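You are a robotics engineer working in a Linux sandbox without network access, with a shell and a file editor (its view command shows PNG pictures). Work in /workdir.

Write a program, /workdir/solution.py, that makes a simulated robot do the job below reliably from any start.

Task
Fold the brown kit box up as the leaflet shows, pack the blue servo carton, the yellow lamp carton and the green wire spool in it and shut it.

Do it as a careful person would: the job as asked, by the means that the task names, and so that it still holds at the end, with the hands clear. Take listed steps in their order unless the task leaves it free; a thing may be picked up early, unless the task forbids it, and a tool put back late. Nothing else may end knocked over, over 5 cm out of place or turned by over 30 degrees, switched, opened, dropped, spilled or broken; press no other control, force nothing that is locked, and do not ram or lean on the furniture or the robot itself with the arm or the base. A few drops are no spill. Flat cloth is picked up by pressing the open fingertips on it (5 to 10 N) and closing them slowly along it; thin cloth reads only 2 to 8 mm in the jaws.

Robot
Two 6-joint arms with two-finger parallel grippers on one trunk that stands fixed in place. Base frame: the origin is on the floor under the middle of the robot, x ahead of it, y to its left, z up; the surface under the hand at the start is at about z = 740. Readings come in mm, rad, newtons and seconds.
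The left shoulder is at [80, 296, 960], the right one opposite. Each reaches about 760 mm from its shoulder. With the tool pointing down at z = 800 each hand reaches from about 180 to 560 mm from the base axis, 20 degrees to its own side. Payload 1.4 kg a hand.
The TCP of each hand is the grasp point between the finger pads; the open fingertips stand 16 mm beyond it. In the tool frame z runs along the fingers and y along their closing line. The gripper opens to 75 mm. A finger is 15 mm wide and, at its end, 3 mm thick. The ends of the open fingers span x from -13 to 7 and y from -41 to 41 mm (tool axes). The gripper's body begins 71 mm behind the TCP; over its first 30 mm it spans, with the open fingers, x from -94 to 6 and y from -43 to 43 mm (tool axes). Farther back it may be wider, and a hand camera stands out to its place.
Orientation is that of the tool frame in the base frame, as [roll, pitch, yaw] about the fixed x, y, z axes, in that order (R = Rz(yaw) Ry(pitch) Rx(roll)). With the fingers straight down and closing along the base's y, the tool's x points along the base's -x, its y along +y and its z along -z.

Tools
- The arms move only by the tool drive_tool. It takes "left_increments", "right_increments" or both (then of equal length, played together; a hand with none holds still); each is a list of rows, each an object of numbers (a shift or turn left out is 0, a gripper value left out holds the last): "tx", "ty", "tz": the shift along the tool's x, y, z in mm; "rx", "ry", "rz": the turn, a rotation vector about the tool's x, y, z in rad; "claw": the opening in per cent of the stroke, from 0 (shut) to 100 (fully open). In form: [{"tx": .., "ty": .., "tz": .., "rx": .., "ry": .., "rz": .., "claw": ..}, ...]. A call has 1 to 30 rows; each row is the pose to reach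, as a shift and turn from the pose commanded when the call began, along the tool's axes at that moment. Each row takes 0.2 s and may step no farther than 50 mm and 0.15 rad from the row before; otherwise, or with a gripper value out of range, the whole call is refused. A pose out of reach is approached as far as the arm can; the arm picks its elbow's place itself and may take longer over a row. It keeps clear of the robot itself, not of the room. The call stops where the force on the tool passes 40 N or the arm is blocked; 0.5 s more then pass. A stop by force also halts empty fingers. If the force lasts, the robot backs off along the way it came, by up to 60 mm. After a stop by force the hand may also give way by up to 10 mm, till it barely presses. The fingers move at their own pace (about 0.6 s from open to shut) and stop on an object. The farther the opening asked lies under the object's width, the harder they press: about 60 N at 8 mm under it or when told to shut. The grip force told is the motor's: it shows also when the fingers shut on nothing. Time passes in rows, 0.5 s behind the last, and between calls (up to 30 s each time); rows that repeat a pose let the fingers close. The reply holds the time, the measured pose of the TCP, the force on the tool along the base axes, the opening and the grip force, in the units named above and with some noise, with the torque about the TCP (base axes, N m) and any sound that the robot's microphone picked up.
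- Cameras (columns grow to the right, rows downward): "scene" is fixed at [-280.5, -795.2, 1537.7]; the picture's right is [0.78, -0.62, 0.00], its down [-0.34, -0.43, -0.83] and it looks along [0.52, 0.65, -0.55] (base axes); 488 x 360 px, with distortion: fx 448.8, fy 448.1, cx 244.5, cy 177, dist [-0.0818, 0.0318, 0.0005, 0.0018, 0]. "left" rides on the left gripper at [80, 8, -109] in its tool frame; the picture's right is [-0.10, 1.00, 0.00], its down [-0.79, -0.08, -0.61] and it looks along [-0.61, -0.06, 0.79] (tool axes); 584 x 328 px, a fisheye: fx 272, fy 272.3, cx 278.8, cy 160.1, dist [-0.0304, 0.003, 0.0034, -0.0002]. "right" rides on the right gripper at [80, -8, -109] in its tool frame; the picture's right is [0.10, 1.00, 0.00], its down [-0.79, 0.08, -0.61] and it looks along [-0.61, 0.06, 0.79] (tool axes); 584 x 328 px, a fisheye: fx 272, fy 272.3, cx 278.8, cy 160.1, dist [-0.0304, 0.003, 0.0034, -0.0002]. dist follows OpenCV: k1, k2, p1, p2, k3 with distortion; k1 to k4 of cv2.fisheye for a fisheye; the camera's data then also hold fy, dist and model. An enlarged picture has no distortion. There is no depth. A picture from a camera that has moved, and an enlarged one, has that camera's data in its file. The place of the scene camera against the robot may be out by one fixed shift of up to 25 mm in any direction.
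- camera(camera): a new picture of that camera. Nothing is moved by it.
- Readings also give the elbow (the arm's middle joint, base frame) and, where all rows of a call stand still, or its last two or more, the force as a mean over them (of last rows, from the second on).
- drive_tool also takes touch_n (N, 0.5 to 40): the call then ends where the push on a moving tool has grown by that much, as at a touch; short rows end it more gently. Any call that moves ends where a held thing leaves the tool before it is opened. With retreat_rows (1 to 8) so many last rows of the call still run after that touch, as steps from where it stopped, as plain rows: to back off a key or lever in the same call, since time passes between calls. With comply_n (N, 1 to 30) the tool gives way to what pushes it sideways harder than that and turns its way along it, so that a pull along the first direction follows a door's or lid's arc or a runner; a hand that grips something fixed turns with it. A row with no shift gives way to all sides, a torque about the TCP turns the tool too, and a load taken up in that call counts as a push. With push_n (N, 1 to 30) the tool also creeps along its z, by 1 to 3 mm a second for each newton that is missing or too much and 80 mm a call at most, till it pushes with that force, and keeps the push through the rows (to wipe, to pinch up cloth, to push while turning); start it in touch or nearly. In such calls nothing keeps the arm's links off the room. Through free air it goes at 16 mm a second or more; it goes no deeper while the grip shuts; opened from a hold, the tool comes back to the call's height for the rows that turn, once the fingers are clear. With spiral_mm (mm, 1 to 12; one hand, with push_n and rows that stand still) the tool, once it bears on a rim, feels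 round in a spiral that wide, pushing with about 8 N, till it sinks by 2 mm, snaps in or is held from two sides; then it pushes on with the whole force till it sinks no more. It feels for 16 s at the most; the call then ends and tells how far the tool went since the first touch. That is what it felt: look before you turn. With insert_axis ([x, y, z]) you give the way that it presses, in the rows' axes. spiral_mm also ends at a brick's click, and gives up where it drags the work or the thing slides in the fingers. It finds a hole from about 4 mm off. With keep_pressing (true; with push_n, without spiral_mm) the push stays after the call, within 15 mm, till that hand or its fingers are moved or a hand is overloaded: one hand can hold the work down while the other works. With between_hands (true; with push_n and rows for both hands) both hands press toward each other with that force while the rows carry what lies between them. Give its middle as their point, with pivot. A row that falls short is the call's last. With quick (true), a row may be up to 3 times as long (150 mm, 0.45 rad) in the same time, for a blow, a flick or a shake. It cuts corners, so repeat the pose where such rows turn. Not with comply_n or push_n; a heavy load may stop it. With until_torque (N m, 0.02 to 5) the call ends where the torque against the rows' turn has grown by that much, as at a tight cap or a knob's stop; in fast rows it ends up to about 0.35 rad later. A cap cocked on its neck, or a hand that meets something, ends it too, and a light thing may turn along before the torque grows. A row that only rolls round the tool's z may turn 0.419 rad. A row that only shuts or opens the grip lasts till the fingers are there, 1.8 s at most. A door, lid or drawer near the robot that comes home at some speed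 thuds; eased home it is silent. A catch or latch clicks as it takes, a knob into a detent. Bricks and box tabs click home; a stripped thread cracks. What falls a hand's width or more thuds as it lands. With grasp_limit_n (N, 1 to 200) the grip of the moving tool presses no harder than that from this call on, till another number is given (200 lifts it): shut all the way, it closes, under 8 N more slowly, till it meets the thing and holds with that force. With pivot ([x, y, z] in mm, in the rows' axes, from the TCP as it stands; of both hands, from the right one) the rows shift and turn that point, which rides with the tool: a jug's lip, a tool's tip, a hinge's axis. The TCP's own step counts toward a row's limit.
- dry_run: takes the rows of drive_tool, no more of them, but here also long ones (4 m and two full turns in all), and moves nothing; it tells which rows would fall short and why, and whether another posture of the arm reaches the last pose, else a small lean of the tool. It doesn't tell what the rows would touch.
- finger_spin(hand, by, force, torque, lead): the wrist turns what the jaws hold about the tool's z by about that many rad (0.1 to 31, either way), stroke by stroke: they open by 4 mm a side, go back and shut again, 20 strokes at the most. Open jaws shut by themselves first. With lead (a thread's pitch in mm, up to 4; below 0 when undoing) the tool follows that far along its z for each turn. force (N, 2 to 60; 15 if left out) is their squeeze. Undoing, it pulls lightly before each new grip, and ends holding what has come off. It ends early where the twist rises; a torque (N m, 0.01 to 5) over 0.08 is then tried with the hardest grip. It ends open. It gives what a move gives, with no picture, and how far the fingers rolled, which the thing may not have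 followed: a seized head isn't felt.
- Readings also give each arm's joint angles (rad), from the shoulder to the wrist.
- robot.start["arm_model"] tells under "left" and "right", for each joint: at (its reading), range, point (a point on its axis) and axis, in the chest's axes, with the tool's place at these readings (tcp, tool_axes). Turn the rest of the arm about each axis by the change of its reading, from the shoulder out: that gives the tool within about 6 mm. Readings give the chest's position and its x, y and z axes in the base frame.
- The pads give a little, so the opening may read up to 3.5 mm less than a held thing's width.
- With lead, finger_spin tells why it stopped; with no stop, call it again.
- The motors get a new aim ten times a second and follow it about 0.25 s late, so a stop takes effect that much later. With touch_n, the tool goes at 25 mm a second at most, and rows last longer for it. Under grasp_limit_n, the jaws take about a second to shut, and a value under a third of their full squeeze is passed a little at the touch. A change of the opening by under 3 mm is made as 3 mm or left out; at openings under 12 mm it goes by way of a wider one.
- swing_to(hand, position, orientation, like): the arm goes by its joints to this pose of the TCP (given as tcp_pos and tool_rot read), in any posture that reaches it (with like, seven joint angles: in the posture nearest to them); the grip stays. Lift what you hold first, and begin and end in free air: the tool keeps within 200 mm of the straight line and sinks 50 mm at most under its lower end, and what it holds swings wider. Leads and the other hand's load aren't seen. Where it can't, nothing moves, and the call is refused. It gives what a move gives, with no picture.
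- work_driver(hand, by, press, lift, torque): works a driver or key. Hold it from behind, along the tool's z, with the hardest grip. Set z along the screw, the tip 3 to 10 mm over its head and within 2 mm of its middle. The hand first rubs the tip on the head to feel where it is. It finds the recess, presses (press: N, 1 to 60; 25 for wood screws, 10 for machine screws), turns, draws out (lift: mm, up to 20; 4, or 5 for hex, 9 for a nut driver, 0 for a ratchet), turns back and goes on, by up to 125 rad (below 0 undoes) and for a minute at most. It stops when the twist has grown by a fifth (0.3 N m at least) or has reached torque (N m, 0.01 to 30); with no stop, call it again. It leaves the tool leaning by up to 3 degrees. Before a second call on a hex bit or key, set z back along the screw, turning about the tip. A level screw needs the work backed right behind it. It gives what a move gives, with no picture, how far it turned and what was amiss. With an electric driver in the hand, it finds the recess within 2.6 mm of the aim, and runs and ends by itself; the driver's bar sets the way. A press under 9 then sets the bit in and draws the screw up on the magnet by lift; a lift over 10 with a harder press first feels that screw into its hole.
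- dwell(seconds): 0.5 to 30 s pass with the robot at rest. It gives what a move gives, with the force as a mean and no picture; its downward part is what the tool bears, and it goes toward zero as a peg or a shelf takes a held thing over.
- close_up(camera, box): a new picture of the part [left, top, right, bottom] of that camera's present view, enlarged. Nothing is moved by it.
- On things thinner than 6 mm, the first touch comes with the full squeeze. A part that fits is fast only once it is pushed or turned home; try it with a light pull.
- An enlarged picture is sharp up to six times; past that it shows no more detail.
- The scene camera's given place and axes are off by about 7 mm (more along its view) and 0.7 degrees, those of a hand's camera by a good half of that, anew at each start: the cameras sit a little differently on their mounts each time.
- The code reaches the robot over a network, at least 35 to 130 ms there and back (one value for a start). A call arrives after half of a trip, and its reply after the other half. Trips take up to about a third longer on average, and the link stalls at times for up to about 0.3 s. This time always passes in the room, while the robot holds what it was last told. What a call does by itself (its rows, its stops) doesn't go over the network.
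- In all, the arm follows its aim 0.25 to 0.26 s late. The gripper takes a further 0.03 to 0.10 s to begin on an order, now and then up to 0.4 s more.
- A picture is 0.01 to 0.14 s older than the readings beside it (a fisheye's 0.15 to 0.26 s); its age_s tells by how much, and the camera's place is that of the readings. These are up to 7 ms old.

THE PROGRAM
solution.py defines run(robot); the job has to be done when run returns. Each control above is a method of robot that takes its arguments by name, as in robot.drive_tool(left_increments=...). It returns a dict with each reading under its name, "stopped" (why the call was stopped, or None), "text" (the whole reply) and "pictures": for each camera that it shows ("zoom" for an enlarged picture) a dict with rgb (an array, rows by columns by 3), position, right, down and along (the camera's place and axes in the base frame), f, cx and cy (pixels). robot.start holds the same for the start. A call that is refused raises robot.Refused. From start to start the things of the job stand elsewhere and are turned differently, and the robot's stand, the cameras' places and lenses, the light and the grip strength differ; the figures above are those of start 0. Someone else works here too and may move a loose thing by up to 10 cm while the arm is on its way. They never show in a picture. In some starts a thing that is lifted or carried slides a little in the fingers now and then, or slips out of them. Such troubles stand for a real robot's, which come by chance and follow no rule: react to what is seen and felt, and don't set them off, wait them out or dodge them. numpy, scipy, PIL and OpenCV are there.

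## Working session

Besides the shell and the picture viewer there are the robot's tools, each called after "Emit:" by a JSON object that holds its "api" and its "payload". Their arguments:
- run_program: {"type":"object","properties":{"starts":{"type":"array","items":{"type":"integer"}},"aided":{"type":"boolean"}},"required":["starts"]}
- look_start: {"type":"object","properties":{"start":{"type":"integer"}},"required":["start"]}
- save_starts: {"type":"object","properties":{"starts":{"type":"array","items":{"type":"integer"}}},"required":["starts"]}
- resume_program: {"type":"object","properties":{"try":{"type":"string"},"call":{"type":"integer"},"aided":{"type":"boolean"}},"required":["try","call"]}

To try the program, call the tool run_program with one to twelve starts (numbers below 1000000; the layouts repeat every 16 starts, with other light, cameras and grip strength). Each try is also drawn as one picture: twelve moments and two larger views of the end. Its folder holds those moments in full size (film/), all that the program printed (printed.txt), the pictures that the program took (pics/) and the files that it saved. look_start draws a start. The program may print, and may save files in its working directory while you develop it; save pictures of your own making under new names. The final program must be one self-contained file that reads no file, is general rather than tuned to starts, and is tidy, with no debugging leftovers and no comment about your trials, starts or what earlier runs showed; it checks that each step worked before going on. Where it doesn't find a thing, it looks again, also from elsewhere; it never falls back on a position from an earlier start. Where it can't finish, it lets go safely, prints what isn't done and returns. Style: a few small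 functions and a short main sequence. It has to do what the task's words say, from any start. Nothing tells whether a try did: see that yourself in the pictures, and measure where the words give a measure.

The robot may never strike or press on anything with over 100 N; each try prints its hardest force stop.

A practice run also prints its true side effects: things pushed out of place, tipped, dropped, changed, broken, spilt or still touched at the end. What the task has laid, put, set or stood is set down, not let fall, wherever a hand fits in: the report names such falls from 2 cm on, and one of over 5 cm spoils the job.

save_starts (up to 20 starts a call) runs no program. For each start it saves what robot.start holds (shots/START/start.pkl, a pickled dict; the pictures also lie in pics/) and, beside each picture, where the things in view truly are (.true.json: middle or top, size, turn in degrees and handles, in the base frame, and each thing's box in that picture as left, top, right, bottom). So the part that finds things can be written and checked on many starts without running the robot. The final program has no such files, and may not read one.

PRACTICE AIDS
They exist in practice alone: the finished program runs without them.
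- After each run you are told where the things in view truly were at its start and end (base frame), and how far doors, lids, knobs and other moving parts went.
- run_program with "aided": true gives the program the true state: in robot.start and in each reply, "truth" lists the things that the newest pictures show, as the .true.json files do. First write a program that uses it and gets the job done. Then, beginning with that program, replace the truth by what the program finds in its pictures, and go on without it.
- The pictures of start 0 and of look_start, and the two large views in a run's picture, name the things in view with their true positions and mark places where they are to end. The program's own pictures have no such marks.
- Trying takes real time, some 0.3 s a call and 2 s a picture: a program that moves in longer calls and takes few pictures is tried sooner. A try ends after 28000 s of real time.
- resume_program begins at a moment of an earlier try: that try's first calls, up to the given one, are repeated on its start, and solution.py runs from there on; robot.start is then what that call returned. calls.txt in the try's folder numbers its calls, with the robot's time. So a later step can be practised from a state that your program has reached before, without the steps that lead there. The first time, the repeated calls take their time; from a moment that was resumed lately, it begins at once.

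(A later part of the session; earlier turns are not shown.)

```bash
cd /workdir/runs; cut -c1-210 058_start2/dev.txt
```

```text
first [ 643.7 -116.3] -96.0 [409.4 -91.5] -162.0
    see0 nothing
    see1 nothing
    see2 nothing
    see3 nothing
    see4 nothing
    see5 nothing
    see6 nothing
    see7 nothing
    see8 nothing
    see9 nothing
    see10 nothing
    see11 nothing
    see12 nothing
    see13 nothing
adjust 14 (410,-103,197) [-0.9 -0.1  0.1 -0.1 -1.8 -0.9 -2.1 -0.3  1.8  2.3 -0.2 -0.  -0.1  2.2  0.3 -2.   0.3 -1.8  0.7] [2.2 2.6 2.5 1.3 2.3 1.7 1.4 2.4 1.8 1.9 1.2 1.  2.3 1.3]
adjust 14 (410,-103,197) [-0.9 -0.1  0.1 -0.  -1.9 -0.9 -2.1 -0.4  1.8  2.2 -0.2 -0.  -0.1  2.2  0.3 -2.   0.4 -1.8  0.7] [2.2 2.6 2.3 1.3 2.2 1.7 1.4 2.4 1.8 1.9 1.2 1.  2.3 1.3]
leaflet [ 634.1 -134.4] -99.0
item blue servo carton 4 (397,200,83) 1.0
item yellow lamp carton 6 (578,177,330) 0.5
item green wire spool 4 (483,277,306) 1.0
edge (262,0,350)
MARK surveyed 94.4 (410,-103,197) 
PRY right side
  plan (410,-103,197) 0.59 right way None
    see14 r t104 92/2 (410,-102,197)  | true (414,-106,198)  
  along -38.66666666666667 lean 0 side -1 tilt 28
     . squeezed w66  
     . tilted w50  rs4
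    see15 r t120 147/12 (409,-104,197) rs5 | true (412,-106,198)  
PRY right side
  plan (409,-104,197) 0.58 right way None
    see16 r t125 103/3 (409,-102,197)  | true (412,-106,198)  
  along 0.0 lean 0 side -1 tilt 35
     . squeezed w64  
     . tilted w40  rs11
    see17 r t142 137/6 (407,-102,197)  | true (411,-105,198)  
PRY right side
  plan (407,-102,197) 0.58 right way None
    see18 r t146 95/1 (408,-101,197)  | true (411,-105,198)  
  along -38.66666666666667 lean 0 side -1 tilt 28
     . squeezed w64  
     . tilted w53  rs48
    see19 r t164 133/6 (411,-102,196)  | true (415,-105,197)  
PRY right side
  plan (411,-102,196) 0.62 right way None
    see20 r t168 97/2 (411,-100,197)  | true (415,-105,197)  
  along -38.66666666666667 lean 0 side -1 tilt 28
     . squeezed w63  
     . tilted w42  rs52
    see21 r t186 109/10 (417,-99,196)  | true (423,-103,196)  
TURN right side
  plan (417,-99,196) 0.36 left way None
    see22 l t197 122/10 (420,-98,195)  | true (423,-103,196)  
     . pinched right side [ 28.2 -22.6   0. ]   rs22
     . carried   rs20
    see23 l t211 113/10 (472,-92,183) rs22 | true (476,-97,184)  
TURN right side
  plan (472,-92,183) 0.13 left way None
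    see24 l t215 106/12 (472,-93,183)  | true (476,-97,184)  
     . pinched right side [ 27.3 -42.9  -0. ]   
     . carried   
    see25 l t230 154/19 (515,-103,172) rs20 | true (516,-108,173)  
TURN right side
  plan (515,-103,172) -0.01 right way None
    see26 r t242 84/2 (513,-104,172)  | true (516,-108,173)  
     . pinched right side [ 28.2 -58.6  -0. ] w2  rs57
     . carried w2  rs58
    see27 r t257 130/20 (529,-104,171) rs53 | true (534,-107,172)  
PUSH right side 147
  plan (529,-104,171) 0.28 left way None
    see28 r t266 133/32 (530,-104,172)  | true (534,-107,172)  | amiss b
  hold right [-30.2  36.2   7.4] [-0.01, -0.41, -0.91]
    see29 l t276 121/22 (531,-103,172)  | true (534,-107,172)  
  work left [[-0.43, -0.87, 0.25], [-0.5, 0.0, -0.87], [139.33, -0.87, 33.6]]
     . [0. 0. 0.] [0. 0. 0.] lag[-1.1  0.3 -0.3] [ 0. -0. -0.]   
     . [0. 0. 0.] [-0.2  0.  -0.2] lag[-2.1 -0.4  0.6] [ 0.6  0.1 -0.4]   
     . [-2.1  0.   0.6] [-0.5  0.  -0.3] lag[2.9 2.  2.3] [ 0.  -0.7 -0.1]   rs71
     . [-5.3  0.  -1.3] [0.2 0.1 0.3] lag[4.7 0.8 0.2] [ 0.2 -1.3 -0.2]   rs106
     . [-4.8  0.  -4.8] [1.  0.  0.8] lag[2.9 0.2 0.6] [ 0.3 -1.5 -0.2]   rs134
     . [ -8.2   0.  -12.6] [ 1.5 -0.   1.2] lag[ 2.  -0.4 -2.3] [ 0.1 -1.5 -0.2]   rs142 rfe-14 rbe-14
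     . held   rs145 rfe-24 rbe-24
    see30 l t302 116/26 (531,-102,172) rfe-8 | true (534,-107,172) rbe-10 
PRY left side
  plan (531,-102,172) -inf None way [[381.0, -81.0, 156.0]]
SLIDE [-149.   21.  -16.] right side right 0.97
    see31 r t317 79/35 (526,-105,171)  | true (534,-107,172) rbe-10 | amiss b
     . pinched right side [10.4  5.   0. ] w2  rbe-10
     . carried w2  rbe-10
    see32 r t330 123/6 (380,-85,155)  | true (385,-90,155) rbe-10 
  plan (380,-85,155) 1.0 right way None
    see33 r t334 160/25 (381,-88,155) rfe-10 | true (385,-90,155) rbe-10 | amiss b
  along 0.0 lean 0 side 1 tilt 42
     . squeezed w69  rbe-10
     . tilted w38  rbe-10 ls6
    see34 r t351 128/6 (381,-85,155) ls6 | true (386,-90,156) rbe-9 
PRY left side
  plan (381,-85,155) 1.0 right way None
    see35 r t355 162/23 (382,-87,155)  | true (386,-90,156) rbe-9 
  along 0.0 lean 0 side 1 tilt 42
     . squeezed w68  rbe-9
     . tilted w31  rbe-9 ls26
    see36 r t374 174/72 (366,-80,156) bw-1 rbe-6 ls29 | true (366,-84,157) rbe-9 | amiss b rfe
TURN left side
  plan (366,-80,156) -0.08 right way None
    see37 r t380 137/9 (365,-81,157)  | true (366,-84,157) rbe-9 
     . pinched left side [28.9 18.   0. ] w3  rbe-9 ls31
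  SAYS 386.2 stopped in row 9 (right hand): the held thing left the tool; the commanded pose is now the measured one
     . carried  stopped in row 9 (right hand): rbe-9 ls17
TROUBLE the box cannot be carried by its side
    see38 r t390 23/155 (362,-79,157) wt-5 iw-6 rs69 rfe-7 | true (320,-79,162) wt-0 iw-0 rs84 rbe-9 ls19 | amiss b fw rs rfe rbe ls lfe lbe
    see39 r t408 135/5 (316,-76,162) ls17 | true (320,-79,162) rbe-9 
TURN left side
  plan (316,-76,162) -0.15 right way None
    see40 r t425 157/7 (316,-74,162)  | true (320,-79,162) rbe-9 
     . pinched left side [26.6 19.6  0. ] w2  rbe-9 ls58
     . carried w2  rbe-9 ls64
    see41 r t441 208/25 (321,-67,162) rbe-10 ls55 | true (326,-70,162)  
PUSH left side 147
  plan (321,-67,162) 0.39 right way None
    see42 l t455 192/34 (324,-66,162)  | true (326,-70,162)  
  hold left [14.   8.7  2.4] [-0.35, 0.2, -0.91]
    see43 r t463 169/10 (322,-65,162)  | true (326,-70,162)  
  work right [[0.45, -0.84, 0.3], [0.3, -0.17, -0.94], [-138.16, 1.9, 32.48]]
     . [0. 0. 0.] [0. 0. 0.] lag[-1.2 -0.3  0.5] [ 0.  0. -0.]   
     . [0. 0. 0.] [-0.1  0.   0.1] lag[-2.  -0.9  0.9] [ 0.6  0.1 -0.2]   
     . [ 2.1 -0.   0.6] [-0.2  0.   0.2] lag[-5.  -0.8  2.6] [-1.2 -0.5  0.6]   ls80
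     . [ 5.3 -0.  -1.4] [-0.6  0.2  0.7] lag[-9.3 -3.9  0.6] [-1.5 -0.4  0.4]   ls114
     . [ 5.3 -0.  -1.4] [-1.3  0.   0.7] lag[-10.4  -3.9   0.4] [-1.5 -0.3  0.5]   ls114
     . [ 4.8 -0.  -4.8] [-2.  -0.2  0.7] lag[-2.5 -3.2  0.6] [-1.6 -0.2  0.5]   ls135
     . [  8.2  -0.  -12.6] [-2.1 -0.4  0.6] lag[ 0.3 -1.9 -0.8] [-1.2 -0.8  0.1]   ls143 lfe-18 lbe-17
     . held   ls147 lfe-28 lbe-28
    see44 r t488 140/45 (321,-64,162) lbe-6 | true (326,-70,162) lfe-12 lbe-12 | amiss lfe
MARK sides 490.6 (321,-64,162) rs86 rfe-9 rbe-10 ls86 lbe-6
PUSH left back ear 160
  plan (321,-64,162) 0.8 right way None
TROUBLE no free way for the left hand
    see45 r t512 203/27 (322,-66,162) lfe-13 lbe-13 | true (326,-70,162)  
PUSH left back ear 160
  plan (322,-66,162) 0.97 right way None
    see46 l t530 209/13 (323,-66,162)  | true (326,-70,162)  
  hold left [ -3.7 -52.7   2.3] [-0.0, -0.0, -1.0]
    see47 r t538 96/20 (322,-66,162)  | true (326,-70,162)  
  work right [[0.97, 0.06, 0.25], [0.25, -0.43, -0.87], [-128.26, 111.64, 39.41]]
     . [0. 0. 0.] [0. 0. 0.] lag[-0.9  0.2 -0.3] [0. 0. 0.]   
     . [0. 0. 0.] [-0.1  0.  -0. ] lag[-1.1  0.5  0. ] [0.1 0.8 0.5]   
     . [ 0.2 -0.   0. ] [-0.2  0.1  0. ] lag[2.4 0.9 0.1] [0.2 0.7 0.4]   lbe6
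     . [ 0.5 -0.4  0. ] [-0.   0.2  0.1] lag[ 1.3  0.1 -0.3] [0.3 0.8 0.5]   lbe33
     . [ 0.4 -0.9  0. ] [ 0.1  0.2 -0.1] lag[0.7 0.3 0.1] [0.9 1.2 0.1]   lbe62
     . [-0.  -1.3 -0. ] [ 0.1  0.2 -0. ] lag[ 1.2  1.9 -0.4] [1.  1.6 0.2]   lbe89
     . [-0.8 -1.5 -0. ] [0.2 0.5 0.1] lag[ 3.8 -0.2 -1.4] [0.7 1.8 0.1]   ls84 lbe101
     . [-1.7 -1.1 -0.1] [ 0.6  0.1 -0.5] lag[ 9.3 -9.3  1.4] [0.7 1.7 0.2]   lbe100
     . [-2.  -0.7 -0.1] [ 1.6 -1.9 -1.7] lag[  8.9 -13.    2.7] [1.3 0.6 0.4]   lbe101
     . held   lbe101
    see48 r t560 169/20 (322,-64,163) ls85 lbe66 | true (328,-68,164) lbe58 
PUSH left back ear 160
  plan (322,-64,163) 0.92 right way None
    see49 l t572 209/40 (324,-66,163)  | true (328,-68,164) lbe58 
  hold left [14.2 -1.5  2.5] [-0.1, 0.18, -0.98]
    see50 r t580 106/27 (324,-65,163)  | true (328,-68,164) lbe58 
  work right [[0.5, 0.87, -0.0], [0.43, -0.25, -0.87], [-74.88, 115.53, 42.78]]
     . [0. 0. 0.] [0. 0. 0.] lag[-1.2 -0.   0.3] [ 0.  -0.1 -0. ]   lbe58
     . [0. 0. 0.] [-0.1  0.   0.1] lag[-0.7 -0.3  0.1] [0.2 0.3 0.1]   lbe58
     . [ 0.  -0.6  0. ] [-0.2  0.   0.2] lag[ 2.4 -0.3 -0.4] [0.4 0.4 0.1]   ls88 lbe81
     . [-0.7 -1.4 -0.1] [ 0.1 -0.1 -0.1] lag[ 6.4 -6.1 -1.1] [0.3 1.  0.2]   ls92 lbe96
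     . [-0.7 -1.4 -0.1] [ 1.  -1.  -0.9] lag[ 6.  -5.4 -0.8] [ 0.5  1.3 -0. ]   ls92 lbe96
     . [-1.7 -1.1 -0.1] [ 1.7 -1.8 -1.7] lag[ 11.  -14.4  -2.2] [ 2.6 -2.7  0. ]   ls92 lbe102
     . [-2.  -0.7 -0.2] [ 1.7 -1.9 -1.7] lag[  9.1 -22.   -4. ] [ 4.1 -5.3 -0.2]   ls92 lbe107
     . held   ls92 lbe107
    see51 r t601 156/20 (325,-57,168) ls87 lbe60 | true (328,-58,169)  
TROUBLE folding the left back ear
MARK end 603.0 (325,-57,168) rs85 rfe-9 rbe-10 ls87 lfe-13 lbe60
```

```bash
cd /workdir/runs; cut -c1-210 058_start6/dev.txt | tail -32
```

```text
    see10 nothing
    see11 nothing
    see12 nothing
    see13 nothing
adjust 14 (329,-1,154) [-0.7 -0.1  0.1 -0.2 -1.  -0.7 -2.2  1.7 -3.   1.8 -0.   0.3 -0.1 -1.5 -1.1  2.8 -1.7  3.   1.9] [2.4 1.6 2.1 1.1 2.3 1.2 3.1 1.4 2.  1.8 1.2 1.6 2.  1.6]
adjust 14 (329,-1,154) [-0.7 -0.1  0.1 -0.2 -1.  -0.7 -2.2  1.7 -3.   1.8 -0.   0.3 -0.1 -1.5 -1.1  2.9 -1.7  3.   1.9] [2.4 1.6 2.1 1.1 2.3 1.2 3.  1.4 2.  1.8 1.2 1.6 2.  1.6]
leaflet [ 543.8 -125. ] -100.0
item blue servo carton 5 (559,169,305) 1.1
item yellow lamp carton 1 (435,303,81) 1.2
item green wire spool 3 (445,216,347) 0.9
edge (165,0,351)
MARK surveyed 97.5 (329,-1,154) 
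PRY right side
  plan (329,-1,154) 0.87 right way None
    see14 r t106 99/2 (330,-1,154)  | true (330,0,154)  
  along -19.333333333333336 lean 0 side -1 tilt 42
     . squeezed w68  
     . tilted w53  rs40
    see15 r t123 133/4 (332,-4,153) rs25 | true (332,-2,153)  
TURN right side
  plan (332,-4,153) -inf None way [[394.0, -14.0, 167.0]]
TROUBLE the box cannot be slid
    see16 r t129 132/2 (331,-3,153)  | true (332,-2,153)  
TURN right side
  plan (331,-3,153) -inf None way [[379.0, -16.0, 158.0]]
TROUBLE the box cannot be slid
    see17 l t143 118/8 (331,-4,153)  | true (332,-2,153)  
TURN right side
  plan (331,-4,153) -inf None way [[392.0, -42.0, 168.0]]
TROUBLE the box cannot be slid
TROUBLE folding the right side (the box cannot be slid)
MARK end 151.9 (331,-4,153) rs26
```

```bash
cd /workdir/dev; cat > dv.sh <<'E'
#!/bin/sh
# dv.sh RUN START [from-pattern] : condensed dev log
f=$(ls -d /workdir/runs/$1_start$2)/dev.txt
sed -n "/${3:-MARK surveyed}/,/${4:-NEVER}/p" $f | sed -E 's/^ +//; s/\. \[[^]]*\] \[[^]]*\] lag(\[[^]]*\]) \[[^]]*\]/L\1/; s/ +/ /g; s/\.[0-9]+//g; s/-0\.?([] ])/0\1/g; s/\[ /[/g; s/ \]/]/g; s/ way None//; s/\| true/T/' | awk '{ if ($0 ~ /^(L\[|\. |along|hold|work)/) printf " ;%s",$0; else printf "\n%s",$0 }' | cut -c1-420
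E
chmod +x dv.sh; sed -i 's/s\/\\.\[0-9\]+\/\/g; //' dv.sh; ./dv.sh 058 3
```

```text
MARK surveyed 94.8 (400,-118,166) 
PRY right side
plan (400,-118,166) 0.81 right
see14 r t103 99/6 (400,-118,166) T (404,-113,167)  ;along 19.33333333333333 lean 0 side -1 tilt 35 ;. squeezed w66  ;. tilted w53 rs21
see15 r t122 182/15 (403,-119,166) rs21 T (408,-114,167) 
PRY right side
plan (403,-119,166) 0.8 right
see16 r t128 109/4 (403,-119,166) T (408,-114,167)  ;along 19.33333333333333 lean 0 side -1 tilt 35 ;. squeezed w64  ;. tilted w46 rs64
see17 r t145 205/61 (411,-122,165) rs33 T (418,-116,166) 
TURN right side
plan (411,-122,165) 0.57 right
see18 r t151 115/42 (413,-122,165) T (418,-116,166)  ;. pinched right side [26.3 -14.8 0] w2 rs58 ;. carried w2 rs59
see19 r t166 145/18 (422,-123,164) rs55 T (430,-118,165) 
PUSH right side 147
plan (422,-123,164) 0.93 left
see20 r t170 147/39 (426,-124,165) T (430,-118,165) | amiss b ;hold right [-51.1 58.8 3.4] [-0.0, -0.2, -0.98]
see21 l t180 169/26 (425,-124,165) T (430,-118,165)  ;work left [[-0.47, -0.87, 0.17], [-0.34, 0.0, -0.94], [138.48, -0.87, 33.01]] ;L[-0.5 0.6 -0.3]  ;L[-0.9 -0.3 0.1]  ;L[4.6 -0.2 1.3] rs75 ;L[2.2 -0.4 4.5] rs104 ;L[-1.4 -1.4 1.7] rs128 ;L[-1.6 0. 1.] rs141 rfe-12 rbe-12 ;. held rs144 rfe-22 rbe-22
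see22 l t204 176/20 (427,-123,165) rbe-8 T (430,-118,165) rfe-8 
PRY left side
plan (427,-123,165) 0.71 right
see23 r t214 175/22 (426,-123,165) T (430,-118,165) rfe-8  ;along -38.66666666666667 lean 12 side 1 tilt 42 ;. squeezed w69 rfe-8
SAYS 224.3 stopped in row 8 (right hand): the arm was blocked (hand on something outside); the commanded pose is now the measured one ;. tilted w38 stopped in row 8 (right hand): rfe-8 ls8
see24 r t232 123/19 (421,-123,165) rfe-8 T (425,-117,166) 
PRY left side
plan (421,-123,165) 0.76 right
see25 r t236 195/10 (422,-123,165) T (425,-117,166)  ;along -58.0 lean 6 side 1 tilt 42 ;. squeezed w68  ;. tilted w51 ls57
see26 r t254 85/0 (399,-118,165) ls28 T (403,-112,166) 
TURN left side
plan (399,-118,165) -inf None way [[374.0, -92.0, 148.0]]
SLIDE [-25. 26. -17.] right side right 0.98
see27 r t261 95/38 (398,-117,164) T (403,-112,166) | amiss b fw ;. pinched right side [8.8 -37.7 0] w2  ;. carried w2 
see28 r t273 114/29 (373,-96,148) T (377,-90,148) 
plan (373,-96,148) 0.15 right
see29 r t277 126/10 (374,-95,148) T (377,-90,148)  ;. pinched left side [26.4 41.6 0.] w2 ls58 ;. carried w2 ls61
see30 r t292 214/24 (378,-88,148) ls54 T (383,-82,148) 
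PUSH left side 147
plan (378,-88,148) 0.46 right
see31 l t305 168/16 (380,-87,148) T (383,-82,148)  ;hold left [53.8 -16.6 6.1] [-0.11, -0.18, -0.98]
see32 r t312 172/5 (379,-86,148) T (383,-82,148)  ;work right [[0.45, -0.84, 0.3], [0.3, -0.17, -0.94], [-138.23, 1.9, 32.13]] ;L[0. -0.4 0.7]  ;L[-0.8 -0.9 1.2]  ;L[-6. -2.1 3.8] ls79 ;L[-4.4 -1.7 2.2] ls78 ;L[-6.5 -3.3 0.7] ls112 ;L[-6.1 -4.1 0.8] ls112 ;L[0.1 -3.9 0.9] ls136 ;L[3.2 -2.8 -1.5] ls143 lfe-18 lbe-18 ;. held ls146 lfe-28 lbe-28
see33 r t337 184/39 (384,-89,147) rs83 ls91 T (383,-82,148) ls86 lfe-12 lbe-12 
MARK sides 339.5 (384,-89,147) rs83 rfe-8 rbe-9 ls91
PUSH left back ear 160
plan (384,-89,147) 0.95 right
see34 l t351 176/48 (383,-88,147) fw-3 lfe-7 T (383,-82,149) ls86 lfe-12 lbe-12 | amiss b ;hold left [39.9 -36.4 4.] [-0.18, 0.1, -0.98]
see35 r t358 116/20 (380,-87,148) T (383,-82,148) lfe-12 lbe-12  ;work right [[0.97, 0.06, 0.25], [0.25, -0.43, -0.87], [-117.49, 119.86, 40.14]] ;L[-1.8 0.3 -0.3] lfe-12 lbe-12 ;L[-2.6 -0.1 0.4] lfe-12 lbe-12 ;L[2.8 1.2 0.6] lfe-12 lbe15 ;L[3.4 1. 0.8] lfe-12 lbe40 ;L[1. 0.9 0.4] lfe-12 lbe69 ;L[2.4 2.1 -1.2] ls83 lfe-12 lbe96 ;L[4.4 -1.5 0.7] ls83 lfe-12 lbe102 ;L[9.6 -8.9 2.] lfe-12 lbe101 ;L[6.2 -8.7 2.5] ls92 lf
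see36 r t381 200/20 (383,-86,151) ls84 lfe-12 lbe73 T (388,-79,152) lbe59 
PUSH left back ear 160
plan (383,-86,151) 0.95 right
see37 l t388 173/37 (385,-87,151) T (388,-79,152) lbe59  ;hold left [32.2 48.8 4.9] [-0.11, 0.17, -0.98]
see38 r t395 103/25 (385,-84,151) T (388,-79,152) lbe59  ;work right [[0.5, 0.87, -0.0], [0.43, -0.25, -0.87], [-72.03, 112.85, 43.91]] ;L[-1.1 0.7 -0.3] lbe59 ;L[-0.9 -1.2 0.7] lbe59 ;L[2. -2. 0.5] ls88 lbe90 ;L[5.7 -8.2 -1.4] ls92 lbe96 ;L[5.9 -8. -0.9] ls92 lbe96 ;L[2.9 -6.4 -5.3] ls92 lbe123 ;L[2.1 -12.8 -6.] ls94 lbe146 ;. held ls94 lbe146
see39 r t417 197/13 (384,-78,155) ls87 T (386,-71,156) 
PUSH right front ear 160
plan (384,-78,155) 0.61 left
see40 r t430 204/23 (382,-76,156) T (386,-71,156)  ;hold right [-36.9 32.3 2.8] [-0.01, 0.21, -0.98]
see41 l t437 184/5 (381,-78,155) T (386,-71,156)  ;work left [[0.53, 0.81, 0.25], [-0.25, 0.43, -0.87], [141.36, -105.85, 35.68]] ;L[-0.6 -0.6 2.9] ls84 ;L[-1.3 -0.5 0.8] ls84 ;L[0.7 0.3 -1.9] rfe11 ls84 ;L[-2.4 -1.1 -1.2] rfe33 ls84 ;L[-2.5 -2. 0] rs86 rfe64 ls84 ;L[-0.8 -1. 0.1] rfe92 ls84 ;L[-2.4 -0.8 1.] rs80 rfe122 ls84 ;L[-7.8 0. 2.8] rs78 rfe156 ls84 ;L[-3.4 -0.9 0.4] rs78 rfe150 ls84 ;L[-3.3 0 1.8] rs77 rfe15
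see42 l t461 282/22 (380,-77,155) rs76 rfe92 T (386,-71,156) 
PUSH right back ear 160
plan (380,-77,155) -inf None way [[441.0, -285.0, 181.0]]
SLIDE [62. -209. 26.] right side left 0.49
see43 l t478 178/52 (380,-74,156) rbe-7 T (386,-71,156) | amiss l ;. pinched right side [24.1 -31.6 0.] w2  ;. carried w2 
see44 l t491 199/24 (443,-279,182) T (447,-275,183) 
plan (443,-279,182) -0.18 right
see45 l t500 174/18 (442,-280,182) T (447,-275,183) 
SAYS 503.3 stopped in row 12 (left hand): the arm was blocked (hand on something outside); the commanded pose is now the measured one ;hold left [12.9 -42.1 7.7] [-0.29, 0.53, -0.8]
see46 r t507 194/17 (443,-280,182) T (448,-275,183)  ;work right [[0.5, -0.87, -0.0], [-0.43, -0.25, -0.87], [141.72, 104.59, 30.06]]
SAYS 510.5 stopped in row 6 (left hand): the arm was blocked (hand on something outside); the commanded pose is now the measured one ;. held 
SAYS 517.6 stopped in row 12 (left hand): the arm was blocked; the commanded pose is now the measured one
see47 r t524 257/48 (455,-275,189) rs83 rbe83 T (460,-271,189) rbe1 | amiss rbe
SAYS 532.4 left hand out of reach, approached as far as the arm can: row 22 (row 22: joint 4 at its end (1 is at the shoulder); short by 11.0 mm and 0.017 rad)
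see48 r t538 310/40 (454,-276,189) T (460,-271,189) rbe1 | amiss rbe
see49 l t549 183/26 (454,-277,188) rbe92 T (460,-271,189) rbe1 
PUSH left front ear 160
plan (454,-277,188) -inf None way [[324.0, -95.0, 193.0]]
SLIDE [-130. 182. 5.] right side right 0.07
see50 r t563 170/74 (455,-278,189) T (460,-271,189) rbe1 | amiss rbe ;. pinched right side [18.5 42.5 0] w2 rbe1 ;. carried w2 rbe1
see51 r t575 203/46 (321,-97,194) rbe87 T (323,-92,194) rbe1 | amiss rbe
plan (321,-97,194) 0.75 left
see52 r t582 134/67 (318,-99,193) T (323,-92,194) rbe1 | amiss b rbe ;hold right [59.7 48. 2.3] [0.1, -0.17, -0.98]
see53 l t591 167/9 (318,-97,193) T (323,-92,194) rbe1  ;work left [[0.97, -0.06, 0.25], [0.25, 0.43, -0.87], [-130.39, -111.01, 37.5]] ;L[-0.1 0.5 0.2] rbe1 ;L[-0.3 1.4 1.] rbe1 ;L[2.2 -0.2 0.4] rbe1 lfe5 ;L[2. -1.8 0.2] rbe1 lfe33 ;L[-0.8 -3.3 -0.4] rbe1 lfe65 ;L[1.3 -2.7 -2.4] rbe1 lfe91 ;L[3.4 2. -2.4] rbe1 ls81 lfe102 ;L[8. 11.1 -1.5] rbe1 ls81 lfe102 ;L[7.4 8. -2.4] rbe1 lfe122 ;. held rbe1 lfe123
see54 l t614 209/7 (319,-101,191) ls86 lfe69 T (326,-96,192) rbe1 
PUSH left front ear 160
plan (319,-101,191) 0.45 left
see55 r t620 219/43 (321,-101,191) rbe71 T (326,-96,192) rbe1 | amiss rbe ;hold right [13.8 17.8 2.7] [-0.0, 0.01, -1.0]
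see56 l t626 223/20 (321,-101,191) rbe99 T (326,-96,192) rbe1  ;work left [[0.87, -0.5, -0.0], [0.25, 0.43, -0.87], [-69.38, -116.4, 42.64]] ;L[-1.5 1.1 0.3] rbe1 ;L[-1.1 -0.1 0.2] rbe1 ;L[1.2 -1.7 -1.1] rbe1 lfe85 ;L[5.7 1.3 -1.6] rbe1 lfe118 ;L[5.6 0.4 -1.4] rbe1 lfe118 ;L[5.4 12. -2.2] rbe1 lfe127 ;L[4.2 14.7 -2.5] rbe1 ls83 lfe136 ;. held rbe1 ls73 lfe152
see57 l t647 244/31 (320,-102,191) ls73 T (326,-97,191) rbe1 | amiss rbe
MARK ears 649.9 (320,-102,191) rs85 rfe92 rbe98 ls73 lfe86 lbe84
PUSH left side 95
plan (320,-102,191) 0.29 right
see58 l t658 239/21 (322,-101,190) T (326,-97,191) rbe1  ;hold left [17.9 -55.9 4.3] [-0.11, 0.17, -0.98]
see59 r t666 221/46 (321,-100,191) T (326,-97,191) rbe1 | amiss rbe ;work right [[0.49, -0.85, 0.17], [0.09, -0.15, -0.98], [-129.24, 1.55, 47.3]] ;L[-0.7 0.9 0.9] rbe1 ;L[-0.7 0.2 0.6] rbe1 ;L[2. -0.6 4.2] rbe1 ls92 ;. held rbe1 ls92
see60 r t680 128/67 (324,-100,190) rbe104 T (326,-97,191) rbe1 | amiss bw rbe
PRY inner wall
plan (324,-100,190) 0.62 right
see61 r t694 199/23 (322,-100,191) rbe88 T (326,-97,191) rbe1  ;along 13.33333333333333 lean 6 side -1 tilt 42 ;. squeezed w68 rbe1 ;. tilted w40 wt1 rbe1 ls92 lfe93
see62 r t712 172/53 (337,-110,191) wt-1 T (341,-104,192) rbe1 | amiss rbe
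see63 r t718 271/49 (338,-110,191) rbe83 T (341,-104,192) rbe1 | amiss rbe
PRY inner wall
plan (338,-110,191) 0.97 right
see64 r t722 171/29 (337,-108,191) rbe87 T (341,-104,192) rbe1  ;along 13.33333333333333 lean 0 side -1 tilt 42 ;. squeezed w69 wt2 rbe1 ;. tilted w15 wt14 rbe1 lfe79
see65 r t741 198/68 (338,-112,191) wt13 lfe82 T (343,-109,192) rbe1 | amiss rbe
see66 r t745 248/43 (338,-113,191) rbe83 T (343,-109,192) rbe1 | amiss rbe
PRY inner wall
plan (338,-113,191) 0.97 right
see67 r t750 183/22 (338,-113,191) rbe88 T (343,-109,192) rbe1  ;along 13.33333333333333 lean 0 side -1 tilt 42 ;. squeezed w67 rbe1 lfe79 ;. tilted w51 wt54 iw11 rbe1 lfe75
see68 r t766 295/53 (341,-131,192) rfe89 lfe79 T (346,-125,192) rbe1 lfe71 
see69 r t773 219/63 (343,-130,191) T (346,-125,192) rbe1 lfe71 | amiss rbe
PRY inner wall
plan (343,-130,191) 0.97 right
see70 r t777 185/29 (342,-130,192) T (346,-125,192) rbe1 lfe71  ;along 13.33333333333333 lean 0 side -1 tilt 42 ;. squeezed w66 rbe1 lfe71 ;. tilted w47 wt68 iw13 rbe1 lfe71
see71 r t794 298/66 (345,-149,192) wt33 T (350,-144,193) rbe1 lfe71 | amiss rbe
MARK pried 797.4 (345,-149,192) wt33 rs82 rfe89 rbe89 ls87 lfe77 lbe82
ROLL
plan (345,-149,192) 0.29 left
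see72 r t803 207/67 (345,-148,192) T (350,-144,193) rbe1 lfe71 | amiss bw rbe ;hold right [8.9 47. 3.9] [0.0, -0.2, -0.98]
see73 l t811 233/44 (344,-150,192) rbe97 T (350,-144,193) rbe1 | amiss rbe ;work left [[0.99, -0.09, 0.1], [0.14, 0.66, -0.74], [5.7, -207.08, 27.59]] ;L[-3.1 -1.1 0.3] wt32 rbe1 lfe71 ;L[-2.8 0.8 0.3] wt32 rbe1 lfe71 ;L[2.6 0.5 -0.3] wt32 rbe1 lfe71 ;L[3. -2.4 -4.1] fw4 wt46 iw6 rbe1 lfe71 ;L[1.9 1.8 3.8] fw14 wt49 iw5 rbe1 lfe71 ;L[0.9 0.9 -0.8] w25 fw31 wt56 iw7 rbe1 ls82 ;L[-0.9 -0.8 -1.] w50 fw34 wt76 iw11 rbe1 
see74 l t858 166/100 (344,-149,193) fw8 iw31 rs77 rfe92 rbe108 ls82 T (350,-146,193) wt155 iw24 rfe102 rbe1 lfe114 | amiss rbe
ROLL
plan (344,-149,193) -inf None way [[409.0, -44.0, 171.0]]
SLIDE [65. 106. -21.] right side left 0.79
see75 l t873 229/66 (344,-151,193) rbe101 T (350,-146,193) wt155 iw24 rfe102 rbe1 lfe114  ;. pinched right side [12. -47.2 0] w2 wt155 iw24 rs83 rfe103 rbe1 lfe102 ;. carried w2 wt155 iw24 rbe1 ls78 lfe101
see76 l t887 208/81 (409,-45,172) rbe104 ls79 T (413,-41,172) wt155 iw24 rbe1 lfe101 | amiss iw
plan (409,-45,172) 0.16 left
see77 r t898 239/102 (408,-46,172) iw18 T (413,-41,172) wt155 iw24 rbe1 lfe101 | amiss iw rbe lfe ;hold right [50.8 24.8 3.2] [-0.18, -0.1, -0.98]
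see78 l t906 163/21 (409,-47,171) iw4 rbe100 lfe101 T (413,-41,172) wt155 iw24 rbe1  ;work left [[1.0, -0.0, -0.0], [-0.0, 0.67, -0.74], [-14.0, -206.44, 26.88]] ;L[-0.8 0. 1.3] wt155 iw24 rbe1 lfe98 ;L[-1.8 -0.1 0.7] wt155 iw24 rbe1 lfe98 ;L[-0.1 -1. 1.1] wt155 iw24 rbe1 lfe98 ;L[1.4 -6.5 -7.7] wt155 iw24 rbe1 lfe98 ;L[0.9 -4.9 -6.7] wt155 iw24 rbe1 lfe98 ;L[-2. -2.4 -0.6] wt155 iw24 rbe1 lfe98 ;L[-0.5 -2.1 -1.9] w2
see79 l t954 167/55 (405,-47,171) fw29 iw48 lfe96 T (413,-41,172) fw7 wt155 iw24 rbe1 lfe90 
ROLL
plan (405,-47,171) 0.02 left
see80 r t959 192/136 (408,-49,171) fw27 T (413,-41,172) fw7 wt155 iw24 rbe1 lfe90 | amiss fw iw bw rbe ;hold right [20.4 33.6 3.3] [-0.18, -0.1, -0.98]
see81 l t966 142/30 (409,-47,171) fw5 iw44 rbe107 T (413,-41,172) wt155 iw24 rbe1 lfe90 | amiss rbe ;work left [[1.0, 0.0, -0.0], [-0.0, 0.67, -0.74], [-14.0, -206.44, 26.88]] ;L[-0.1 -0.3 0.3] wt155 iw24 rbe1 lfe90 ;L[-2. 0.1 0.4] wt155 iw24 rbe1 lfe90 ;L[-0.3 -0.6 0.4] wt155 iw24 rbe1 lfe90 ;L[0 -7.5 -5.] wt155 iw24 rbe1 lfe90 ;L[0. -6. -4.2] wt155 iw24 rbe1 lfe90 ;L[-1.6 -0.7 -2.8] wt155 iw24 rbe1 lfe90 ;L[-0.9 -1
SAYS 1009.0 left hand out of reach, approached as far as the arm can: row 5 (row 5: joint 4 at its end (1 is at the shoulder); short by 6.0 mm and 0.0 rad)
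see82 l t1018 199/66 (409,-45,172) fw8 iw38 T (413,-41,172) wt155 iw24 rbe1 
see83 l t1026 280/68 (408,-48,172) wt52 T (413,-41,172) wt155 iw24 rbe1 | amiss rbe
TROUBLE locking the front wall
MARK end 1028.0 (408,-48,172) fw10 wt52 iw37 rs76 rfe90 rbe108 ls77 lfe90 lbe83
```

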